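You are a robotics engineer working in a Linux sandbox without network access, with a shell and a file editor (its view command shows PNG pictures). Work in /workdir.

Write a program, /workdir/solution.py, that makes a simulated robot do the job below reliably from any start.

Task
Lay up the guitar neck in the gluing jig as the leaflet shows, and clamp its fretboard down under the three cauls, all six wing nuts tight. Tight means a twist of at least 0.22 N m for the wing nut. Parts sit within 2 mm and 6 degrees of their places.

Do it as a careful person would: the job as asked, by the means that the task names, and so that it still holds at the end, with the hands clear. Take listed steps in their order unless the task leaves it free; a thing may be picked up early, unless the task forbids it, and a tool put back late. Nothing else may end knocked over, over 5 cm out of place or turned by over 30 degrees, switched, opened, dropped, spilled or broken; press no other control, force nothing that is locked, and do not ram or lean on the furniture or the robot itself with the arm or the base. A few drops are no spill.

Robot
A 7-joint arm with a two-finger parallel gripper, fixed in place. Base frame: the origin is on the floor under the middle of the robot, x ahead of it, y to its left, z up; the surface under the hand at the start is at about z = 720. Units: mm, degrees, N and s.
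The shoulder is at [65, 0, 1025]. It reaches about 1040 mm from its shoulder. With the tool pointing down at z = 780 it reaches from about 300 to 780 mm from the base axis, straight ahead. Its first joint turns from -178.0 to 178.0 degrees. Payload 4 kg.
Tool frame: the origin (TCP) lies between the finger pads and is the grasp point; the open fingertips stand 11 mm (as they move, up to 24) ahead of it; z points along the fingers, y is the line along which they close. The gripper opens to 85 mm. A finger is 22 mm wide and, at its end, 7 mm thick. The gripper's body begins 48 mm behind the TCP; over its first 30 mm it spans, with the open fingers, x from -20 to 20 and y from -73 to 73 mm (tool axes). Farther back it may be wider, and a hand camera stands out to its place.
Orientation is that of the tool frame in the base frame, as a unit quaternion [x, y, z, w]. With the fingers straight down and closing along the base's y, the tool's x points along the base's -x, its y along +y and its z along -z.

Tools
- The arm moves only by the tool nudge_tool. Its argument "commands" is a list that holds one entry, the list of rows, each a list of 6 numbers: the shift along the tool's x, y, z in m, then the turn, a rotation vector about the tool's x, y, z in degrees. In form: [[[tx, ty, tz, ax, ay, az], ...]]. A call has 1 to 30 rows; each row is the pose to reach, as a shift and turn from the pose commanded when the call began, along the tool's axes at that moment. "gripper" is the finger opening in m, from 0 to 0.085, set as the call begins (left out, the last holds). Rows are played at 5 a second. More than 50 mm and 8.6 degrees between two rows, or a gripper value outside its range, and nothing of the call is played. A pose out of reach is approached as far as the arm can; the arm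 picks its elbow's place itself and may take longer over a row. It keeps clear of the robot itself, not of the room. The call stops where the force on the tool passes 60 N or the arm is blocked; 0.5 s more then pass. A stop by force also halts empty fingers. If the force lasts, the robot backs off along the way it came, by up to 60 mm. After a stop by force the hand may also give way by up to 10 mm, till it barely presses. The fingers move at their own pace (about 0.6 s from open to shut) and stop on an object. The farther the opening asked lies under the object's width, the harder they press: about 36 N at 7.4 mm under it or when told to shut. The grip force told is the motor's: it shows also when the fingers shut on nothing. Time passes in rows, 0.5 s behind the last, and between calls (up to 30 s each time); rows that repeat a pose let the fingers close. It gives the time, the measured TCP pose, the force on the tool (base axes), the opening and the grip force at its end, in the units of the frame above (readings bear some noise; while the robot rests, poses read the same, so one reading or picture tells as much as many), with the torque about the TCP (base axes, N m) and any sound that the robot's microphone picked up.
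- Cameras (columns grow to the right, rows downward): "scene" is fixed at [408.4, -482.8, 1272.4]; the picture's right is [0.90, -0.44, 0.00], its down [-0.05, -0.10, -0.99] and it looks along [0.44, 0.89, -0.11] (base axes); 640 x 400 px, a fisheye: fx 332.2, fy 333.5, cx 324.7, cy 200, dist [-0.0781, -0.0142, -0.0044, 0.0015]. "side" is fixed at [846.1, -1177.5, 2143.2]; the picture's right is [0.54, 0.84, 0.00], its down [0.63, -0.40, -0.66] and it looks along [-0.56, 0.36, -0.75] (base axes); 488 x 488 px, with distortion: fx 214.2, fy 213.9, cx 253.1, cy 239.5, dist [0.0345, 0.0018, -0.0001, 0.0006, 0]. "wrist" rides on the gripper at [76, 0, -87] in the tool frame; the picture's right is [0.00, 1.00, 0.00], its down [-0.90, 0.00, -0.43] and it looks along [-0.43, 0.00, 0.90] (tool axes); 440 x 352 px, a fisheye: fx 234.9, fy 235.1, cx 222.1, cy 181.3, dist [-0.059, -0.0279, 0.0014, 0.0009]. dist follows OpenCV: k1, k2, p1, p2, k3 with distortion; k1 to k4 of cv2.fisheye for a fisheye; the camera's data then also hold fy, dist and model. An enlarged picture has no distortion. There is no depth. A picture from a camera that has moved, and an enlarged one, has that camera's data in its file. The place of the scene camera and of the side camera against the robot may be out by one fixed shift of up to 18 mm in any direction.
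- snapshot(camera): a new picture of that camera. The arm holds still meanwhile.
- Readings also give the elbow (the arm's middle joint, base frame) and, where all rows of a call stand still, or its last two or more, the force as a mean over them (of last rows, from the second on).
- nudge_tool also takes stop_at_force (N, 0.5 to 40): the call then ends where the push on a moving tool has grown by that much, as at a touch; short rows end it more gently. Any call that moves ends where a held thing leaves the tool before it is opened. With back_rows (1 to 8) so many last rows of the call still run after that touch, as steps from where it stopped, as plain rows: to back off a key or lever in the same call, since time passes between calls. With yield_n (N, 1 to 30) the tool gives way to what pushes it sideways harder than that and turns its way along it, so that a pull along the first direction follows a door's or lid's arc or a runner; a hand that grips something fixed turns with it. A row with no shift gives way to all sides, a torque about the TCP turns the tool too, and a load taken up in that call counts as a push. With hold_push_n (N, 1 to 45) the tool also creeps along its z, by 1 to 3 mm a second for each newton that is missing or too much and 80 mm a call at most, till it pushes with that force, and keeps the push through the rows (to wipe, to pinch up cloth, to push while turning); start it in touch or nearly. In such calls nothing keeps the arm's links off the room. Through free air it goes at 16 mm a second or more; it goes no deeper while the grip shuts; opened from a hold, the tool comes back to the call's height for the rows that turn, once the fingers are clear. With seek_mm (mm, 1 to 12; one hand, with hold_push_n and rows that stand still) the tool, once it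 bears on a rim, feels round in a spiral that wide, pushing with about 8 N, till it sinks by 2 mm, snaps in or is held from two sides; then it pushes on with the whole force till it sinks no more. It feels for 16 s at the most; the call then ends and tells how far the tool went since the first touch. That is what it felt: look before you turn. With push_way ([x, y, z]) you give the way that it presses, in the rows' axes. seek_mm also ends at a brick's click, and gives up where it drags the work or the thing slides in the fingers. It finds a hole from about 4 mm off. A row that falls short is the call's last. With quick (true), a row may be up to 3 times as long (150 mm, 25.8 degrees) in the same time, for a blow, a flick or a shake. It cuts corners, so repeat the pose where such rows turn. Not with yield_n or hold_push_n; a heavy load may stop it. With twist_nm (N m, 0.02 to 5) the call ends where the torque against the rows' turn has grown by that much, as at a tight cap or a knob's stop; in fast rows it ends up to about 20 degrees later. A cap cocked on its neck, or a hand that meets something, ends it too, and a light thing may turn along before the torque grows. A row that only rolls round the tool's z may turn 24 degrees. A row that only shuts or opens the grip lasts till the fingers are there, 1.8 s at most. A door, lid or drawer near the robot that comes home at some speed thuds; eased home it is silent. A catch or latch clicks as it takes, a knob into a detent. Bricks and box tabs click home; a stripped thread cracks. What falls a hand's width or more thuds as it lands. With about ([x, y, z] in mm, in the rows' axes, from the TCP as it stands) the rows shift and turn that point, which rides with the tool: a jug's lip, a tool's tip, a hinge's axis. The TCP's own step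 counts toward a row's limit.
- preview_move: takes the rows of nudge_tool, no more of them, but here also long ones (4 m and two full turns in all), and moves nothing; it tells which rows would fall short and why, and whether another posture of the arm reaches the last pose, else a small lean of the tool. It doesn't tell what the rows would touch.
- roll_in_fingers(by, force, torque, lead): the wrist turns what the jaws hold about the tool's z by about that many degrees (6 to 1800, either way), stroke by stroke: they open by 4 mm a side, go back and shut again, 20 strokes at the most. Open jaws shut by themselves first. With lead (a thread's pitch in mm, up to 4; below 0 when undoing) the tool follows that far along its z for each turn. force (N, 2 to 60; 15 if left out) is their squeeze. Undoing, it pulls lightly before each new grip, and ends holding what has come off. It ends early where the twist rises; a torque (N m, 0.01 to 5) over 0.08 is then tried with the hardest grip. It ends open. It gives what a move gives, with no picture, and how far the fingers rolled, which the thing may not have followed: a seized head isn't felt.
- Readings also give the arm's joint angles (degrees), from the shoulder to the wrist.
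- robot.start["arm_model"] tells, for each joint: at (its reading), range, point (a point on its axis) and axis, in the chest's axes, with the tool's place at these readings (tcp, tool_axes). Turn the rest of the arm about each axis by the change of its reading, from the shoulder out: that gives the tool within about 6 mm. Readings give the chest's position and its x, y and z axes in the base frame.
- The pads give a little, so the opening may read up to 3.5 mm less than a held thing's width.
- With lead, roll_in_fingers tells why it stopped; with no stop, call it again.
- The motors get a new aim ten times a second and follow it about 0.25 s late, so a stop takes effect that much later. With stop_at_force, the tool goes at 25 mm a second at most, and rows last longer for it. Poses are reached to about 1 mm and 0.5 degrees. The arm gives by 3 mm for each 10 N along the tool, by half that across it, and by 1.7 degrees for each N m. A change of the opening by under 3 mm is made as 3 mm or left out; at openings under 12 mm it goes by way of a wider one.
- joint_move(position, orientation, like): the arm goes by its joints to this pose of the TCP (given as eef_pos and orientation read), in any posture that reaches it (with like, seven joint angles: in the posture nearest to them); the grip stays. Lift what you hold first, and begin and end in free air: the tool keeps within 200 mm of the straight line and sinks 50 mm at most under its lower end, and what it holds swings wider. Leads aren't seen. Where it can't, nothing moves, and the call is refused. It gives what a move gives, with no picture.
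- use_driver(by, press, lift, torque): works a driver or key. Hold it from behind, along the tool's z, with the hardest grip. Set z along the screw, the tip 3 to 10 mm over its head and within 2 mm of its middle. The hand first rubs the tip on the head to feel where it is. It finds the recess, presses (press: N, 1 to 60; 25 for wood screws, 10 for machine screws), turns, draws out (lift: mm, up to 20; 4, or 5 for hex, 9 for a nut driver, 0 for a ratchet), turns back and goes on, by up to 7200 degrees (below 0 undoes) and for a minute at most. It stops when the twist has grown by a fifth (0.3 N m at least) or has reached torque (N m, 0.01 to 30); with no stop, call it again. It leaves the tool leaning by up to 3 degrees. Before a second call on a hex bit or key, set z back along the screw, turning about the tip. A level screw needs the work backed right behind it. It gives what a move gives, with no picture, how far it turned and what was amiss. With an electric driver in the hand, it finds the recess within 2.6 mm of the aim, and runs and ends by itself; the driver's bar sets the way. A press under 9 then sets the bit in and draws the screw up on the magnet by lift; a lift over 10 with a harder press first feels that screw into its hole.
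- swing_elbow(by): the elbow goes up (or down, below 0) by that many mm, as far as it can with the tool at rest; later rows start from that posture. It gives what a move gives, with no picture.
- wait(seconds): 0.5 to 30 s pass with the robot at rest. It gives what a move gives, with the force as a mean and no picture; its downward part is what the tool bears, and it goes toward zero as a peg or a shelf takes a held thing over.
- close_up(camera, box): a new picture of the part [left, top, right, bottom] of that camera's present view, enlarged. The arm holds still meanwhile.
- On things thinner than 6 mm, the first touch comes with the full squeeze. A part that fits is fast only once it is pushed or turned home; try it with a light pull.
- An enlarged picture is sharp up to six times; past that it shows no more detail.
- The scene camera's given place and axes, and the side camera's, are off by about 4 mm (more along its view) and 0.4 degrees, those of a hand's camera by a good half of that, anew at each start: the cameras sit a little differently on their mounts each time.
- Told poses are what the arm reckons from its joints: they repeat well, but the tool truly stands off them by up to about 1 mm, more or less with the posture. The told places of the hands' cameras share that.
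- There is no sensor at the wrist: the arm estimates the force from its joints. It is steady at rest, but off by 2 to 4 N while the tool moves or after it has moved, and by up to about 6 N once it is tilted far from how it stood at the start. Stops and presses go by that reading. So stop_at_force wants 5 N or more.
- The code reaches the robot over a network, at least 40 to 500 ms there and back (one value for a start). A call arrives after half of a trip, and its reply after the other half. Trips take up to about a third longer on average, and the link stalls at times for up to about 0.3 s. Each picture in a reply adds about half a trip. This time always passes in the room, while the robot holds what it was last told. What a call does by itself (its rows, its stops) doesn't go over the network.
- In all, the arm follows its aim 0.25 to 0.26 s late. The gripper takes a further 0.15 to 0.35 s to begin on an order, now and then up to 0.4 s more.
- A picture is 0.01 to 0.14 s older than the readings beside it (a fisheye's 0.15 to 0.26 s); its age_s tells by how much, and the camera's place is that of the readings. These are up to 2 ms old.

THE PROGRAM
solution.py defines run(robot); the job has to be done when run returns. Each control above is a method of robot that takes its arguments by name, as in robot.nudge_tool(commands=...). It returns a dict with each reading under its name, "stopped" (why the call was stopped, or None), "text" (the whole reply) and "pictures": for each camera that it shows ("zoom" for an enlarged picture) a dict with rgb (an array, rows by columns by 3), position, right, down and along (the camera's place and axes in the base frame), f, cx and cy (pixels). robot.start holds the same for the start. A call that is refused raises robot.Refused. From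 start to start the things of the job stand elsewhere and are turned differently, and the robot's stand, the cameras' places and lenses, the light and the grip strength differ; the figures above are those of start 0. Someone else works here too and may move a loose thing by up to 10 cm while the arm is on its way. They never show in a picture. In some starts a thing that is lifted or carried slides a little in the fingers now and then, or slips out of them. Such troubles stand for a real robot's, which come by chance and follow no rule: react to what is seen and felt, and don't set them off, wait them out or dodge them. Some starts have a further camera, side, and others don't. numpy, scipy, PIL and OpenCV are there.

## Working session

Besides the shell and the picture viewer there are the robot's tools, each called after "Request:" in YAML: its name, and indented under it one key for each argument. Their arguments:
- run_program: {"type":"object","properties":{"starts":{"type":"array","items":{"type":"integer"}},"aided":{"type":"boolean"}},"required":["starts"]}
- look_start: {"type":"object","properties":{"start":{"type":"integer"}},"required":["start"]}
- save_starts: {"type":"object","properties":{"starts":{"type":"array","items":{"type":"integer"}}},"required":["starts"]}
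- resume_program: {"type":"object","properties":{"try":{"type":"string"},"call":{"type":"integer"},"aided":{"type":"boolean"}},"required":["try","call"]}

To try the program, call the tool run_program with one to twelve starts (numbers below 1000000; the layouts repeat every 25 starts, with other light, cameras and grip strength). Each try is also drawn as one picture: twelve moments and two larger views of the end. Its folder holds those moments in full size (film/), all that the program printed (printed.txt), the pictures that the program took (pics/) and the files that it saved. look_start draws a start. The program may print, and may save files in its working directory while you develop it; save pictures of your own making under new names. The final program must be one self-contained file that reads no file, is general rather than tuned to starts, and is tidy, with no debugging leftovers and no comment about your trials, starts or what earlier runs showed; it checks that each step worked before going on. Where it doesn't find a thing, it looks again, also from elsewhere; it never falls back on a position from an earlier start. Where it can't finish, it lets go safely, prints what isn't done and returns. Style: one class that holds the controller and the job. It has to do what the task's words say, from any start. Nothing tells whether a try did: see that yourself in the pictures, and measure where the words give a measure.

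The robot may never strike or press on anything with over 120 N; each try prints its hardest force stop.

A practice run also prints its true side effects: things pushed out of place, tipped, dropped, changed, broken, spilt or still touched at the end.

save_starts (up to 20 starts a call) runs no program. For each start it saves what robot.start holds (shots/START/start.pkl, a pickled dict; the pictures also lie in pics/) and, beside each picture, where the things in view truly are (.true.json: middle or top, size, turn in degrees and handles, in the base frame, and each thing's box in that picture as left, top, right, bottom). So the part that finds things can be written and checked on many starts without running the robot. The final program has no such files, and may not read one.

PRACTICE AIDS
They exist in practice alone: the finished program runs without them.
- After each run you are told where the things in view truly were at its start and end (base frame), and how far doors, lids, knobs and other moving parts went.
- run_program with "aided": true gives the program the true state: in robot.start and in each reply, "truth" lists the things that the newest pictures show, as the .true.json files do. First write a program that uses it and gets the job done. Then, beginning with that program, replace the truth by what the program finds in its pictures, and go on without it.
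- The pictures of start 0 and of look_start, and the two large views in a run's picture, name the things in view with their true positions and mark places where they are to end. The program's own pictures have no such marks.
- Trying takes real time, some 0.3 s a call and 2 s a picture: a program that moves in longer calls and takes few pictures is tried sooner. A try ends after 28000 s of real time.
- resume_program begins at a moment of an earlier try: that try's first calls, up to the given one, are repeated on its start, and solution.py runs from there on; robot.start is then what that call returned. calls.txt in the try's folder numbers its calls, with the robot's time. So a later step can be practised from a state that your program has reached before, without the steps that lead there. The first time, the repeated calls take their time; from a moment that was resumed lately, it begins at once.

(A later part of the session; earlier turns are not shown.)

Request:
run_program:
  starts: [24,150,151,152,153,154,155,156,157,158,159,160]

```text
start 24: the program ran to its end; ended at 2319 s after 916 calls; force stops 0; side effects: none; picture: runs/060_start24/film.png
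truly, at the start (base frame, mm): truss rod middle [281.0, 394.0, 733.0], turned -45.0 degrees; carbon strip middle [305.0, 418.0, 733.0], turned -45.0 degrees; carbon strip middle [329.0, 442.0, 733.0], turned -45.0 degrees; slotted fretboard middle [241.0, 354.0, 731.0], turned -45.0 degrees; cork-faced caul middle [478.0, 156.0, 729.0], turned 106.0 degrees; cork-faced caul middle [623.0, 156.0, 729.0], turned -117.0 degrees; cork-faced caul middle [569.0, 87.0, 729.0], turned -103.0 degrees; wing nut middle [127.0, 805.0, 727.0], turned 18.0 degrees; wing nut middle [61.0, 558.0, 729.0], turned -95.0 degrees; wing nut middle [-82.0, 677.0, 727.0], turned 159.0 degrees; wing nut middle [91.0, 698.0, 727.0], turned 45.0 degrees; wing nut middle [155.0, 591.0, 727.0], turned -20.0 degrees; wing nut middle [3.0, 804.0, 727.0], turned 63.0 degrees
truly, at the end (base frame, mm): 
truly, parts that move: tool box lid turns from 0 (shut) to 105 (open) degrees: -0 at the start, -0 to -0 on the way, -0 at the end
Trouble: the bone nut slipped out of the fingers.
Trouble: the bone nut slipped out of the fingers.
Trouble: the hand has no room to take the bone nut.
Trouble: the hand has no room to take the bone nut.
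Trouble: the wing nut slipped out of the fingers.
The neck is laid up, and all six wing nuts are tight.

start 150: the program ran to its end; ended at 2960 s after 1334 calls; force stops 0; side effects: none; picture: runs/060_start150/film.png
truly, at the start (base frame, mm): truss rod middle [316.0, 358.0, 733.0], turned -45.0 degrees; carbon strip middle [340.0, 382.0, 733.0], turned -45.0 degrees; carbon strip middle [364.0, 407.0, 733.0], turned -45.0 degrees; slotted fretboard middle [277.0, 319.0, 731.0], turned -45.0 degrees; bone nut middle [574.0, 91.0, 726.0], turned -114.0 degrees; cork-faced caul middle [554.0, 14.0, 729.0], turned 42.0 degrees; cork-faced caul middle [536.0, 155.0, 729.0], turned -26.0 degrees; cork-faced caul middle [668.0, 133.0, 729.0], turned 85.0 degrees; wing nut middle [216.0, 589.0, 727.0], turned -43.0 degrees; wing nut middle [186.0, 574.0, 727.0], turned -74.0 degrees; wing nut middle [9.0, 744.0, 727.0], turned -24.0 degrees; wing nut middle [48.0, 678.0, 727.0], turned -17.0 degrees; wing nut middle [-15.0, 605.0, 727.0], turned -32.0 degrees; wing nut middle [137.0, 751.0, 727.0], turned 84.0 degrees
truly, at the end (base frame, mm): truss rod middle [483.0, 424.0, 755.0], turned -45.0 degrees; carbon strip middle [482.0, 405.0, 755.0], turned -45.0 degrees; carbon strip middle [502.0, 425.0, 755.0], turned -45.0 degrees; slotted fretboard middle [491.0, 416.0, 763.0], turned -45.0 degrees; bone nut middle [326.0, 581.0, 763.0], turned -45.0 degrees; cork-faced caul middle [606.0, 302.0, 775.0], turned 135.0 degrees; cork-faced caul middle [486.0, 421.0, 775.0], turned -45.0 degrees; cork-faced caul middle [365.0, 541.0, 775.0], turned 135.0 degrees; wing nut middle [639.0, 334.0, 795.0], turned 63.0 degrees; wing nut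 middle [398.0, 575.0, 795.0], turned 169.0 degrees; wing nut middle [452.0, 388.0, 795.0], turned 2.0 degrees; wing nut middle [518.0, 455.0, 795.0], turned 31.0 degrees; wing nut middle [332.0, 508.0, 795.0], turned -167.0 degrees; wing nut middle [572.0, 268.0, 795.0], turned -8.0 degrees; leaflet middle [576.0, 630.0, 853.0], turned -41.0 degrees
truly, parts that move: tool box lid turns from 0 (shut) to 105 (open) degrees: -0 at the start, -0 to -0 on the way, -0 at the end; right tool box catch turns from 0 (shut) to 100 (open) degrees: -0 at the start, -0 to -0 on the way, -0 at the end
Trouble: no bone nut was found.
Trouble: no bone nut was found.
Trouble: no bone nut was found.
The neck is laid up, and all six wing nuts are tight.

start 151: the program ran to its end; ended at 2645 s after 934 calls; force stops 0; side effects: none; picture: runs/060_start151/film.png
truly, at the start (base frame, mm): truss rod middle [352.0, 394.0, 733.0], turned -45.0 degrees; carbon strip middle [376.0, 418.0, 733.0], turned -45.0 degrees; carbon strip middle [400.0, 442.0, 733.0], turned -45.0 degrees; slotted fretboard middle [312.0, 354.0, 731.0], turned -45.0 degrees; bone nut middle [545.0, 199.0, 726.0], turned 89.0 degrees; cork-faced caul middle [667.0, 92.0, 729.0], turned -44.0 degrees; cork-faced caul middle [575.0, 142.0, 729.0], turned 141.0 degrees; cork-faced caul middle [632.0, 126.0, 729.0], turned -49.0 degrees; wing nut middle [86.0, 553.0, 728.0], turned -146.0 degrees; wing nut middle [321.0, 541.0, 728.0], turned -57.0 degrees; wing nut middle [211.0, 802.0, 727.0], turned 9.0 degrees; wing nut middle [82.0, 715.0, 727.0], turned -61.0 degrees; wing nut middle [134.0, 627.0, 729.0], turned -20.0 degrees; wing nut middle [154.0, 716.0, 727.0], turned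 176.0 degrees
truly, at the end (base frame, mm): truss rod middle [518.0, 459.0, 755.0], turned -45.0 degrees; carbon strip middle [518.0, 440.0, 755.0], turned -45.0 degrees; carbon strip middle [537.0, 460.0, 755.0], turned -45.0 degrees; slotted fretboard middle [527.0, 451.0, 763.0], turned -45.0 degrees; bone nut middle [362.0, 616.0, 763.0], turned 135.0 degrees; cork-faced caul middle [521.0, 457.0, 775.0], turned -45.0 degrees; cork-faced caul middle [641.0, 337.0, 775.0], turned 135.0 degrees; cork-faced caul middle [400.0, 577.0, 775.0], turned -45.0 degrees; wing nut middle [554.0, 490.0, 795.0], turned -68.0 degrees; wing nut middle [607.0, 303.0, 795.0], turned 57.0 degrees; wing nut middle [674.0, 370.0, 795.0], turned 59.0 degrees; wing nut middle [367.0, 544.0, 795.0], turned -125.0 degrees; wing nut middle [487.0, 423.0, 795.0], turned 22.0 degrees; wing nut middle [434.0, 610.0, 795.0], turned -76.0 degrees
truly, parts that move: tool box lid turns from 0 (shut) to 105 (open) degrees: -0 at the start, -0 to -0 on the way, -0 at the end; right tool box catch turns from 0 (shut) to 100 (open) degrees: -0 at the start, -0 to -0 on the way, -0 at the end
Trouble: the fingers did not shut on the carbon strip.
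Trouble: the caul slipped out of the fingers.
Trouble: the wing nut does not come to lie well.
The neck is laid up, and all six wing nuts are tight.

start 152: the program ran to its end; ended at 2376 s after 914 calls; force stops 0; side effects: none; picture: runs/060_start152/film.png
truly, at the start (base frame, mm): truss rod middle [281.0, 394.0, 733.0], turned -45.0 degrees; carbon strip middle [305.0, 418.0, 733.0], turned -45.0 degrees; carbon strip middle [329.0, 442.0, 733.0], turned -45.0 degrees; slotted fretboard middle [241.0, 354.0, 731.0], turned -45.0 degrees; bone nut middle [542.0, 137.0, 726.0], turned 142.0 degrees; cork-faced caul middle [466.0, 209.0, 729.0], turned 128.0 degrees; cork-faced caul middle [494.0, 166.0, 729.0], turned -50.0 degrees; cork-faced caul middle [735.0, 274.0, 729.0], turned -99.0 degrees; wing nut middle [-79.0, 738.0, 727.0], turned 168.0 degrees; wing nut middle [155.0, 609.0, 727.0], turned 28.0 degrees; wing nut middle [129.0, 668.0, 727.0], turned 2.0 degrees; wing nut middle [98.0, 588.0, 727.0], turned 153.0 degrees; wing nut middle [-14.0, 702.0, 727.0], turned -148.0 degrees; wing nut middle [89.0, 763.0, 727.0], turned -99.0 degrees; leaflet middle [565.0, 616.0, 853.0], turned -46.0 degrees
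truly, at the end (base frame, mm): truss rod middle [447.0, 459.0, 755.0], turned -45.0 degrees; carbon strip middle [446.0, 440.0, 755.0], turned -45.0 degrees; carbon strip middle [466.0, 459.0, 755.0], turned -45.0 degrees; slotted fretboard middle [455.0, 451.0, 763.0], turned -45.0 degrees; bone nut middle [291.0, 615.0, 763.0], turned 136.0 degrees; cork-faced caul middle [450.0, 458.0, 775.0], turned 135.0 degrees; cork-faced caul middle [329.0, 578.0, 775.0], turned -45.0 degrees; cork-faced caul middle [571.0, 337.0, 775.0], turned -45.0 degrees; wing nut middle [417.0, 423.0, 795.0], turned -174.0 degrees; wing nut middle [363.0, 610.0, 795.0], turned 67.0 degrees; wing nut middle [537.0, 303.0, 795.0], turned -5.0 degrees; wing nut middle [296.0, 544.0, 795.0], turned -1.0 degrees; wing nut middle [483.0, 490.0, 795.0], turned 44.0 degrees; wing nut middle [603.0, 370.0, 795.0], turned 47.0 degrees; leaflet middle [565.0, 616.0, 853.0], turned -46.0 degrees
truly, parts that move: tool box lid turns from 0 (shut) to 105 (open) degrees: -0 at the start, -0 to -0 on the way, -0 at the end
Trouble: the wing nut is no longer where it was.
Trouble: the hand was held back as it rose.
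The neck is laid up, and all six wing nuts are tight.

start 153: the program ran to its end; ended at 2241 s after 899 calls; force stops 0; side effects: none; picture: runs/060_start153/film.png
truly, at the start (base frame, mm): truss rod middle [477.0, 180.0, 733.0], turned -90.0 degrees; carbon strip middle [511.0, 180.0, 733.0], turned -90.0 degrees; carbon strip middle [545.0, 180.0, 733.0], turned -90.0 degrees; slotted fretboard middle [421.0, 180.0, 731.0], turned -90.0 degrees; bone nut middle [579.0, -186.0, 726.0], turned 22.0 degrees; cork-faced caul middle [473.0, -111.0, 729.0], turned -73.0 degrees; cork-faced caul middle [385.0, -151.0, 729.0], turned 1.0 degrees; cork-faced caul middle [487.0, -247.0, 729.0], turned 59.0 degrees; wing nut middle [559.0, 503.0, 727.0], turned 33.0 degrees; wing nut middle [402.0, 505.0, 729.0], turned -138.0 degrees; wing nut middle [625.0, 594.0, 727.0], turned 105.0 degrees; wing nut middle [418.0, 439.0, 726.0], turned -33.0 degrees; wing nut middle [537.0, 423.0, 727.0], turned 47.0 degrees; wing nut middle [553.0, 627.0, 727.0], turned -63.0 degrees
truly, at the end (base frame, mm): truss rod middle [641.0, 109.0, 755.0], turned -90.0 degrees; carbon strip middle [627.0, 96.0, 755.0], turned -90.0 degrees; carbon strip middle [655.0, 96.0, 755.0], turned -90.0 degrees; slotted fretboard middle [641.0, 97.0, 763.0], turned -90.0 degrees; bone nut middle [641.0, 329.0, 763.0], turned 90.0 degrees; cork-faced caul middle [640.0, 104.0, 775.0], turned -90.0 degrees; cork-faced caul middle [640.0, -65.0, 775.0], turned 90.0 degrees; cork-faced caul middle [640.0, 274.0, 775.0], turned 90.0 degrees; wing nut middle [594.0, -65.0, 795.0], turned -49.0 degrees; wing nut middle [688.0, -65.0, 795.0], turned -175.0 degrees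; wing nut middle [688.0, 105.0, 795.0], turned -66.0 degrees; wing nut middle [688.0, 275.0, 795.0], turned 12.0 degrees; wing nut middle [594.0, 275.0, 795.0], turned -44.0 degrees; wing nut middle [594.0, 105.0, 795.0], turned 116.0 degrees; leaflet middle [866.0, 191.0, 853.0], turned -96.0 degrees
truly, parts that move: tool box lid turns from 0 (shut) to 105 (open) degrees: -0 at the start, -0 to -0 on the way, -0 at the end; right tool box catch turns from 0 (shut) to 100 (open) degrees: -0 at the start, -0 to -0 on the way, -0 at the end
Trouble: the wing nut is no longer where it was.
Trouble: the wing nut slipped out of the fingers.
The neck is laid up, and all six wing nuts are tight.

start 154: the program ran to its end; ended at 2061 s after 833 calls; force stops 0; side effects: none; picture: runs/060_start154/film.png
truly, at the start (base frame, mm): truss rod middle [427.0, 80.0, 733.0], turned -90.0 degrees; carbon strip middle [461.0, 80.0, 733.0], turned -90.0 degrees; carbon strip middle [495.0, 80.0, 733.0], turned -90.0 degrees; slotted fretboard middle [371.0, 80.0, 731.0], turned -90.0 degrees; bone nut middle [304.0, -70.0, 726.0], turned -174.0 degrees; cork-faced caul middle [444.0, -190.0, 729.0], turned -100.0 degrees; cork-faced caul middle [672.0, -303.0, 729.0], turned 113.0 degrees; cork-faced caul middle [477.0, -332.0, 729.0], turned 143.0 degrees; wing nut middle [357.0, 472.0, 727.0], turned -168.0 degrees; wing nut middle [570.0, 468.0, 727.0], turned -109.0 degrees; wing nut middle [313.0, 280.0, 727.0], turned -79.0 degrees; wing nut middle [494.0, 415.0, 727.0], turned -99.0 degrees; wing nut middle [388.0, 526.0, 727.0], turned 156.0 degrees; wing nut middle [462.0, 526.0, 727.0], turned -104.0 degrees
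truly, at the end (base frame, mm): truss rod middle [591.0, 8.0, 755.0], turned -90.0 degrees; carbon strip middle [577.0, -4.0, 755.0], turned -90.0 degrees; carbon strip middle [605.0, -4.0, 755.0], turned -90.0 degrees; slotted fretboard middle [591.0, -4.0, 763.0], turned -90.0 degrees; bone nut middle [591.0, 230.0, 763.0], turned -90.0 degrees; cork-faced caul middle [591.0, 5.0, 775.0], turned -90.0 degrees; cork-faced caul middle [591.0, -164.0, 775.0], turned 90.0 degrees; cork-faced caul middle [591.0, 175.0, 775.0], turned 90.0 degrees; wing nut middle [638.0, 175.0, 795.0], turned 121.0 degrees; wing nut middle [638.0, -165.0, 795.0], turned 108.0 degrees; wing nut middle [544.0, 5.0, 795.0], turned -12.0 degrees; wing nut middle [544.0, 175.0, 795.0], turned 145.0 degrees; wing nut middle [544.0, -165.0, 795.0], turned -40.0 degrees; wing nut middle [638.0, 5.0, 795.0], turned 142.0 degrees; leaflet middle [812.0, 82.0, 853.0], turned -101.0 degrees
truly, parts that move: tool box lid turns from 0 (shut) to 105 (open) degrees: -0 at the start, -0 to -0 on the way, -0 at the end
Trouble: the wing nut slipped out of the fingers.
Trouble: the wing nut has not run down its thread.
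Trouble: the wing nut has not run down its thread.
The neck is laid up, and all six wing nuts are tight.

start 155: the program ran to its end; ended at 2187 s after 873 calls; force stops 0; side effects: none; picture: runs/060_start155/film.png
truly, at the start (base frame, mm): truss rod middle [493.0, 252.0, 733.0], turned -45.0 degrees; carbon strip middle [517.0, 276.0, 733.0], turned -45.0 degrees; carbon strip middle [541.0, 300.0, 733.0], turned -45.0 degrees; slotted fretboard middle [453.0, 213.0, 731.0], turned -45.0 degrees; bone nut middle [757.0, -25.0, 726.0], turned -78.0 degrees; cork-faced caul middle [694.0, 46.0, 729.0], turned -45.0 degrees; cork-faced caul middle [710.0, 6.0, 729.0], turned -45.0 degrees; cork-faced caul middle [659.0, -69.0, 729.0], turned 43.0 degrees; wing nut middle [270.0, 524.0, 731.0], turned 122.0 degrees; wing nut middle [319.0, 638.0, 727.0], turned 96.0 degrees; wing nut middle [116.0, 503.0, 727.0], turned 45.0 degrees; wing nut middle [245.0, 579.0, 727.0], turned 117.0 degrees; wing nut middle [366.0, 458.0, 727.0], turned -169.0 degrees; wing nut middle [314.0, 556.0, 727.0], turned 69.0 degrees
truly, at the end (base frame, mm): truss rod middle [659.0, 318.0, 755.0], turned -45.0 degrees; carbon strip middle [659.0, 299.0, 755.0], turned -45.0 degrees; carbon strip middle [679.0, 319.0, 755.0], turned -45.0 degrees; slotted fretboard middle [668.0, 310.0, 763.0], turned -45.0 degrees; bone nut middle [503.0, 474.0, 763.0], turned -45.0 degrees; cork-faced caul middle [662.0, 316.0, 775.0], turned -45.0 degrees; cork-faced caul middle [782.0, 195.0, 775.0], turned -45.0 degrees; cork-faced caul middle [541.0, 436.0, 775.0], turned 135.0 degrees; wing nut middle [815.0, 228.0, 795.0], turned -123.0 degrees; wing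 nut middle [749.0, 162.0, 795.0], turned -135.0 degrees; wing nut middle [629.0, 282.0, 795.0], turned -25.0 degrees; wing nut middle [508.0, 402.0, 795.0], turned 165.0 degrees; wing nut middle [575.0, 469.0, 795.0], turned 135.0 degrees; wing nut middle [695.0, 348.0, 795.0], turned 61.0 degrees; leaflet middle [755.0, 497.0, 853.0], turned -46.0 degrees
truly, parts that move: tool box lid turns from 0 (shut) to 105 (open) degrees: -0 at the start, -0 to -0 on the way, -0 at the end; right tool box catch turns from 0 (shut) to 100 (open) degrees: -0 at the start, -0 to -0 on the way, -0 at the end
Trouble: the wing nut is no longer where it was.
Trouble: the wing nut has not run down its thread.
Trouble: the hand was held back as it rose.
Trouble: the wing nut has not run down its thread.
The neck is laid up, and all six wing nuts are tight.

start 156: the program ran to its end; ended at 2092 s after 784 calls; force stops 0; side effects: none; picture: runs/060_start156/film.png
truly, at the start (base frame, mm): truss rod middle [316.0, 358.0, 733.0], turned -45.0 degrees; carbon strip middle [340.0, 382.0, 733.0], turned -45.0 degrees; carbon strip middle [364.0, 407.0, 733.0], turned -45.0 degrees; slotted fretboard middle [277.0, 319.0, 731.0], turned -45.0 degrees; bone nut middle [594.0, -15.0, 726.0], turned -17.0 degrees; cork-faced caul middle [505.0, 61.0, 729.0], turned -179.0 degrees; cork-faced caul middle [587.0, 150.0, 729.0], turned -46.0 degrees; cork-faced caul middle [711.0, 146.0, 729.0], turned -96.0 degrees; wing nut middle [-42.0, 588.0, 727.0], turned 118.0 degrees; wing nut middle [130.0, 568.0, 729.0], turned -92.0 degrees; wing nut middle [147.0, 774.0, 727.0], turned 109.0 degrees; wing nut middle [-5.0, 615.0, 727.0], turned 122.0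 degrees; wing nut middle [89.0, 600.0, 728.0], turned 21.0 degrees; wing nut middle [47.0, 709.0, 727.0], turned 27.0 degrees
truly, at the end (base frame, mm): truss rod middle [483.0, 424.0, 755.0], turned -45.0 degrees; carbon strip middle [482.0, 405.0, 755.0], turned -45.0 degrees; carbon strip middle [502.0, 425.0, 755.0], turned -45.0 degrees; slotted fretboard middle [491.0, 416.0, 763.0], turned -45.0 degrees; bone nut middle [326.0, 580.0, 763.0], turned -45.0 degrees; cork-faced caul middle [486.0, 421.0, 775.0], turned 135.0 degrees; cork-faced caul middle [365.0, 542.0, 775.0], turned -45.0 degrees; cork-faced caul middle [606.0, 301.0, 775.0], turned -45.0 degrees; wing nut middle [398.0, 575.0, 795.0], turned 30.0 degrees; wing nut middle [452.0, 388.0, 795.0], turned 162.0 degrees; wing nut middle [639.0, 334.0, 795.0], turned 65.0 degrees; wing nut middle [332.0, 508.0, 795.0], turned 2.0 degrees; wing nut middle [572.0, 268.0, 795.0], turned -8.0 degrees; wing nut middle [518.0, 455.0, 795.0], turned 36.0 degrees; leaflet middle [608.0, 599.0, 853.0], turned -50.0 degrees
truly, parts that move: tool box lid turns from 0 (shut) to 105 (open) degrees: -0 at the start, -0 to -0 on the way, -0 at the end; right tool box catch turns from 0 (shut) to 100 (open) degrees: -0 at the start, -0 to -0 on the way, -0 at the end
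The neck is laid up, and all six wing nuts are tight.

start 157: the program ran to its end; ended at 2362 s after 850 calls; force stops 0; side effects: none; picture: runs/060_start157/film.png
truly, at the start (base frame, mm): truss rod middle [493.0, 182.0, 733.0], turned -45.0 degrees; carbon strip middle [517.0, 206.0, 733.0], turned -45.0 degrees; carbon strip middle [485.0, 30.0, 725.0], turned -42.0 degrees; slotted fretboard middle [453.0, 142.0, 731.0], turned -45.0 degrees; cork-faced caul middle [747.0, 30.0, 729.0], turned -143.0 degrees; cork-faced caul middle [710.0, -66.0, 729.0], turned -46.0 degrees; cork-faced caul middle [784.0, -96.0, 729.0], turned -45.0 degrees; wing nut middle [204.0, 318.0, 727.0], turned -106.0 degrees; wing nut middle [163.0, 540.0, 727.0], turned 37.0 degrees; wing nut middle [345.0, 414.0, 727.0], turned 55.0 degrees; wing nut middle [116.0, 508.0, 727.0], turned 36.0 degrees; wing nut middle [378.0, 609.0, 727.0], turned -107.0 degrees; leaflet middle [810.0, 390.0, 853.0], turned -45.0 degrees
truly, at the end (base frame, mm): truss rod middle [659.0, 247.0, 755.0], turned -45.0 degrees; carbon strip middle [680.0, 247.0, 755.0], turned -45.0 degrees; carbon strip middle [659.0, 228.0, 755.0], turned -45.0 degrees; slotted fretboard middle [668.0, 239.0, 763.0], turned -45.0 degrees; bone nut middle [502.0, 404.0, 763.0], turned 135.0 degrees; cork-faced caul middle [662.0, 244.0, 775.0], turned -45.0 degrees; cork-faced caul middle [542.0, 364.0, 775.0], turned -45.0 degrees; cork-faced caul middle [782.0, 125.0, 775.0], turned -46.0 degrees; wing nut middle [815.0, 158.0, 795.0], turned 50.0 degrees; wing nut middle [575.0, 398.0, 795.0], turned 30.0 degrees; wing nut middle [749.0, 91.0, 795.0], turned 75.0 degrees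; wing nut middle [695.0, 278.0, 795.0], turned -56.0 degrees; wing nut middle [629.0, 211.0, 795.0], turned 149.0 degrees; wing nut middle [508.0, 332.0, 795.0], turned 137.0 degrees; leaflet middle [810.0, 390.0, 853.0], turned -45.0 degrees
truly, parts that move: tool box lid turns from 0 (shut) to 105 (open) degrees: -0 at the start, -0 to -0 on the way, -0 at the end
Trouble: the truss rod slipped out of the fingers.
Trouble: the caul slipped out of the fingers.
The neck is laid up, and all six wing nuts are tight.

start 158: the program ran to its end; ended at 2238 s after 856 calls; force stops 0; side effects: none; picture: runs/060_start158/film.png
truly, at the start (base frame, mm): truss rod middle [477.0, 130.0, 733.0], turned -90.0 degrees; carbon strip middle [511.0, 130.0, 733.0], turned -90.0 degrees; carbon strip middle [545.0, 130.0, 733.0], turned -90.0 degrees; slotted fretboard middle [421.0, 130.0, 731.0], turned -90.0 degrees; bone nut middle [572.0, 78.0, 726.0], turned 167.0 degrees; cork-faced caul middle [500.0, -170.0, 729.0], turned 77.0 degrees; cork-faced caul middle [426.0, -280.0, 729.0], turned -169.0 degrees; cork-faced caul middle [568.0, -270.0, 729.0], turned 78.0 degrees; wing nut middle [527.0, 357.0, 727.0], turned 47.0 degrees; wing nut middle [398.0, 443.0, 727.0], turned 93.0 degrees; wing nut middle [574.0, 593.0, 727.0], turned -78.0 degrees; wing nut middle [516.0, 562.0, 727.0], turned -17.0 degrees; wing nut middle [353.0, 374.0, 727.0], turned 93.0 degrees; wing nut middle [590.0, 496.0, 727.0], turned -132.0 degrees; leaflet middle [859.0, 159.0, 853.0], turned -99.0 degrees
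truly, at the end (base frame, mm): truss rod middle [641.0, 59.0, 755.0], turned -90.0 degrees; carbon strip middle [627.0, 46.0, 755.0], turned -90.0 degrees; carbon strip middle [655.0, 45.0, 755.0], turned -90.0 degrees; slotted fretboard middle [641.0, 47.0, 763.0], turned -90.0 degrees; bone nut middle [641.0, 280.0, 763.0], turned 90.0 degrees; cork-faced caul middle [641.0, 54.0, 775.0], turned 90.0 degrees; cork-faced caul middle [640.0, -116.0, 775.0], turned -90.0 degrees; cork-faced caul middle [641.0, 225.0, 775.0], turned 90.0 degrees; wing nut middle [688.0, 55.0, 795.0], turned -71.0 degrees; wing nut middle [688.0, -115.0, 795.0], turned -30.0 degrees; wing nut middle [594.0, 55.0, 795.0], turned 175.0 degrees; wing nut middle [594.0, 225.0, 795.0], turned -31.0 degrees; wing nut middle [688.0, 225.0, 795.0], turned 23.0 degrees; wing nut middle [594.0, -115.0, 795.0], turned -43.0 degrees; leaflet middle [859.0, 159.0, 853.0], turned -99.0 degrees
truly, parts that move: tool box lid turns from 0 (shut) to 105 (open) degrees: -0 at the start, -0 to -0 on the way, -0 at the end
Trouble: the carbon strip slipped out of the fingers.
Trouble: the wing nut slipped out of the fingers.
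The neck is laid up, and all six wing nuts are tight.

start 159: the program ran to its end; ended at 2265 s after 842 calls; force stops 0; side effects: none; picture: runs/060_start159/film.png
truly, at the start (base frame, mm): truss rod middle [477.0, 180.0, 733.0], turned -90.0 degrees; carbon strip middle [511.0, 180.0, 733.0], turned -90.0 degrees; carbon strip middle [545.0, 180.0, 733.0], turned -90.0 degrees; slotted fretboard middle [421.0, 180.0, 731.0], turned -90.0 degrees; bone nut middle [399.0, -147.0, 726.0], turned -165.0 degrees; cork-faced caul middle [496.0, -93.0, 729.0], turned -104.0 degrees; cork-faced caul middle [488.0, -190.0, 729.0], turned -111.0 degrees; cork-faced caul middle [519.0, -272.0, 729.0], turned 106.0 degrees; wing nut middle [470.0, 643.0, 727.0], turned -164.0 degrees; wing nut middle [559.0, 483.0, 727.0], turned 159.0 degrees; wing nut middle [423.0, 487.0, 728.0], turned 75.0 degrees; wing nut middle [348.0, 420.0, 727.0], turned -67.0 degrees; wing nut middle [386.0, 601.0, 727.0], turned -130.0 degrees; wing nut middle [621.0, 593.0, 727.0], turned 127.0 degrees
truly, at the end (base frame, mm): truss rod middle [641.0, 109.0, 755.0], turned -90.0 degrees; carbon strip middle [627.0, 95.0, 755.0], turned -90.0 degrees; carbon strip middle [655.0, 96.0, 755.0], turned -90.0 degrees; slotted fretboard middle [641.0, 97.0, 763.0], turned -90.0 degrees; bone nut middle [641.0, 330.0, 763.0], turned 90.0 degrees; cork-faced caul middle [642.0, -66.0, 775.0], turned -90.0 degrees; cork-faced caul middle [641.0, 104.0, 775.0], turned -90.0 degrees; cork-faced caul middle [641.0, 275.0, 775.0], turned 90.0 degrees; wing nut middle [688.0, 105.0, 795.0], turned -84.0 degrees; wing nut middle [594.0, -65.0, 795.0], turned 140.0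 degrees; wing nut middle [688.0, -65.0, 795.0], turned -98.0 degrees; wing nut middle [688.0, 275.0, 795.0], turned 28.0 degrees; wing nut middle [594.0, 275.0, 795.0], turned 148.0 degrees; wing nut middle [594.0, 105.0, 795.0], turned 137.0 degrees; leaflet middle [837.0, 91.0, 853.0], turned -87.0 degrees
truly, parts that move: tool box lid turns from 0 (shut) to 105 (open) degrees: -0 at the start, -0 to -0 on the way, -0 at the end; right tool box catch turns from 0 (shut) to 100 (open) degrees: -0 at the start, -0 to -0 on the way, -0 at the end
Trouble: the wing nut slipped out of the fingers.
The neck is laid up, and all six wing nuts are tight.

start 160: the program ran to its end; ended at 2141 s after 780 calls; force stops 0; side effects: none; picture: runs/060_start160/film.png
truly, at the start (base frame, mm): truss rod middle [316.0, 429.0, 733.0], turned -45.0 degrees; carbon strip middle [340.0, 453.0, 733.0], turned -45.0 degrees; carbon strip middle [364.0, 477.0, 733.0], turned -45.0 degrees; slotted fretboard middle [277.0, 390.0, 731.0], turned -45.0 degrees; bone nut middle [614.0, 227.0, 726.0], turned 18.0 degrees; cork-faced caul middle [494.0, 230.0, 729.0], turned -43.0 degrees; cork-faced caul middle [529.0, 161.0, 729.0], turned -41.0 degrees; cork-faced caul middle [621.0, 110.0, 729.0], turned 4.0 degrees; wing nut middle [101.0, 789.0, 727.0], turned 51.0 degrees; wing nut middle [28.0, 798.0, 727.0], turned -35.0 degrees; wing nut middle [39.0, 563.0, 727.0], turned -8.0 degrees; wing nut middle [109.0, 656.0, 728.0], turned -86.0 degrees; wing nut middle [157.0, 710.0, 727.0], turned 13.0 degrees; wing nut middle [-12.0, 679.0, 727.0], turned -97.0 degrees
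truly, at the end (base frame, mm): truss rod middle [483.0, 495.0, 755.0], turned -45.0 degrees; carbon strip middle [482.0, 475.0, 755.0], turned -45.0 degrees; carbon strip middle [502.0, 495.0, 755.0], turned -45.0 degrees; slotted fretboard middle [491.0, 486.0, 763.0], turned -45.0 degrees; bone nut middle [326.0, 650.0, 763.0], turned -45.0 degrees; cork-faced caul middle [605.0, 372.0, 775.0], turned -45.0 degrees; cork-faced caul middle [485.0, 491.0, 775.0], turned -45.0 degrees; cork-faced caul middle [365.0, 612.0, 775.0], turned -45.0 degrees; wing nut middle [639.0, 405.0, 795.0], turned 61.0 degrees; wing nut middle [518.0, 525.0, 795.0], turned 155.0 degrees; wing nut middle [398.0, 646.0, 795.0], turned -51.0 degrees; wing nut middle [452.0, 459.0, 795.0], turned -165.0 degrees; wing nut middle [572.0, 339.0, 795.0], turned 40.0 degrees; wing nut middle [332.0, 579.0, 795.0], turned -174.0 degrees; leaflet middle [608.0, 650.0, 853.0], turned -49.0 degrees
truly, parts that move: tool box lid turns from 0 (shut) to 105 (open) degrees: -0 at the start, -0 to -0 on the way, -0 at the end; right tool box catch turns from 0 (shut) to 100 (open) degrees: -0 at the start, -0 to -0 on the way, -0 at the end
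The neck is laid up, and all six wing nuts are tight.
```

```bash
cd /workdir; cmp solution.py dev/final_2.py && echo same; ls runs/060_start24 runs/060_start24/film; ls runs/060_start24/pics | tail -5; ls runs/060_start24/pics | wc -l
```

```text
same
runs/060_start24:
calls.txt
film
film.png
pics
printed.txt
solution.py

runs/060_start24/film:
00_0s.png
01_57s.png
02_125s.png
03_209s.png
04_328s.png
05_541s.png
06_844s.png
07_1041s.png
08_1283s.png
09_1581s.png
10_1953s.png
11_2319s.png
859_zoom.png
861_zoom.json
861_zoom.png
982_zoom.json
982_zoom.png
292
```

View /workdir/runs/060_start24/film.png

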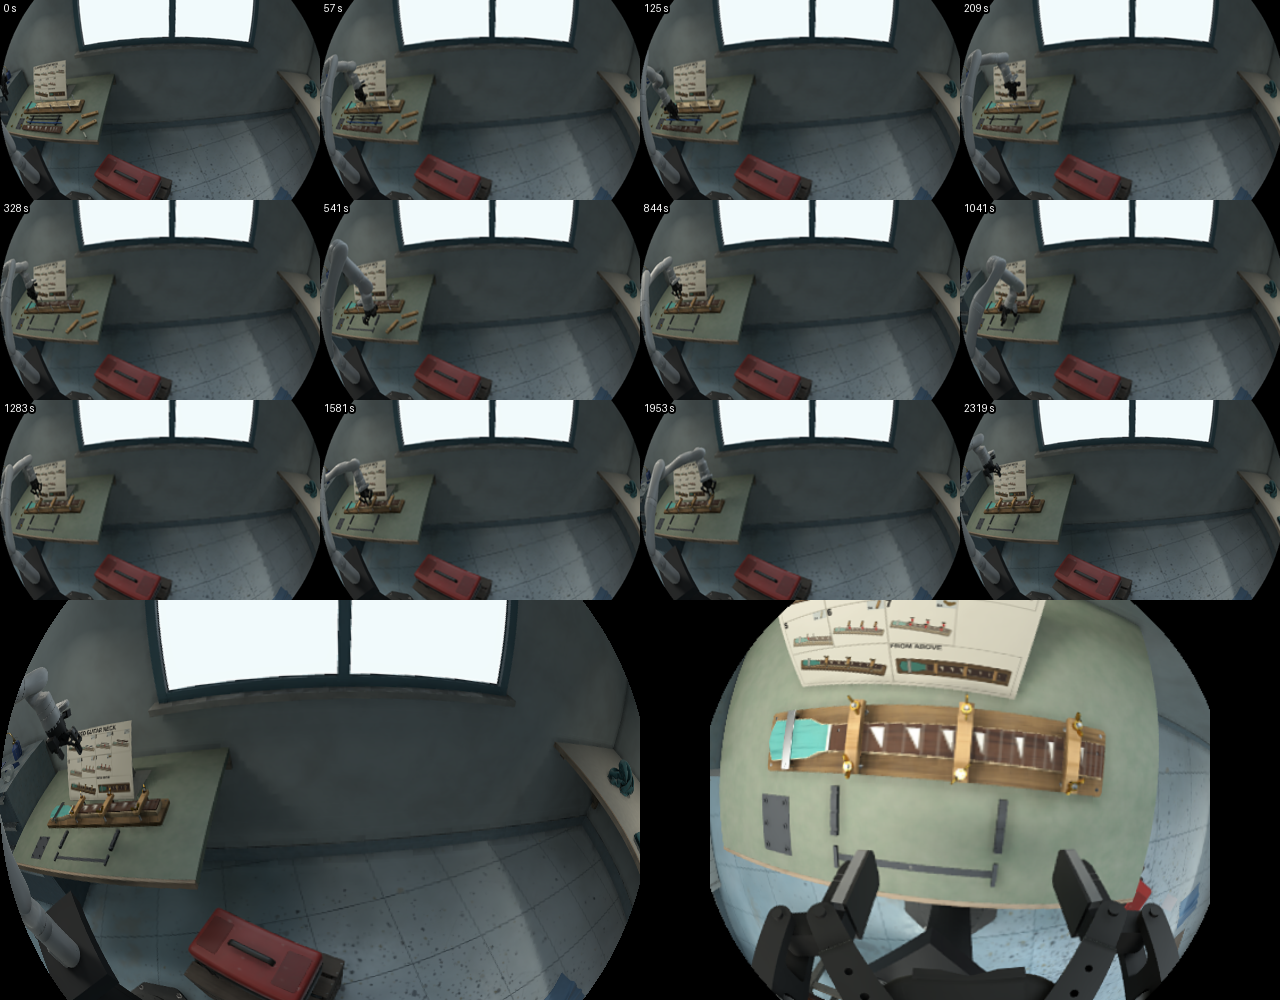

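```bash
cd /workdir && cmp solution.py dev/final_2.py && echo same && wc -l solution.py src/* && ls runs | tail -15 && cat runs/060_start150/printed.txt && ls runs/060_start150 && ls runs/060_start150/pics | wc -l
```

```text
same
  1810 solution.py
   145 src/a_head.py
   203 src/b_shapes.py
   149 src/b_world.py
   260 src/c_arm.py
    87 src/d_fit.py
    79 src/d_jig.py
   258 src/e_parts.py
   161 src/f_plan.py
   136 src/g_handle.py
   163 src/h_job.py
   112 src/i_nuts.py
    68 src/j_work.py
  3631 total
057_start16
058_start19
059_start19
060_start150
060_start151
060_start152
060_start153
060_start154
060_start155
060_start156
060_start157
060_start158
060_start159
060_start160
060_start24
Trouble: no bone nut was found.
Trouble: no bone nut was found.
Trouble: no bone nut was found.
The neck is laid up, and all six wing nuts are tight.
calls.txt
film
film.png
pics
printed.txt
solution.py
770
```

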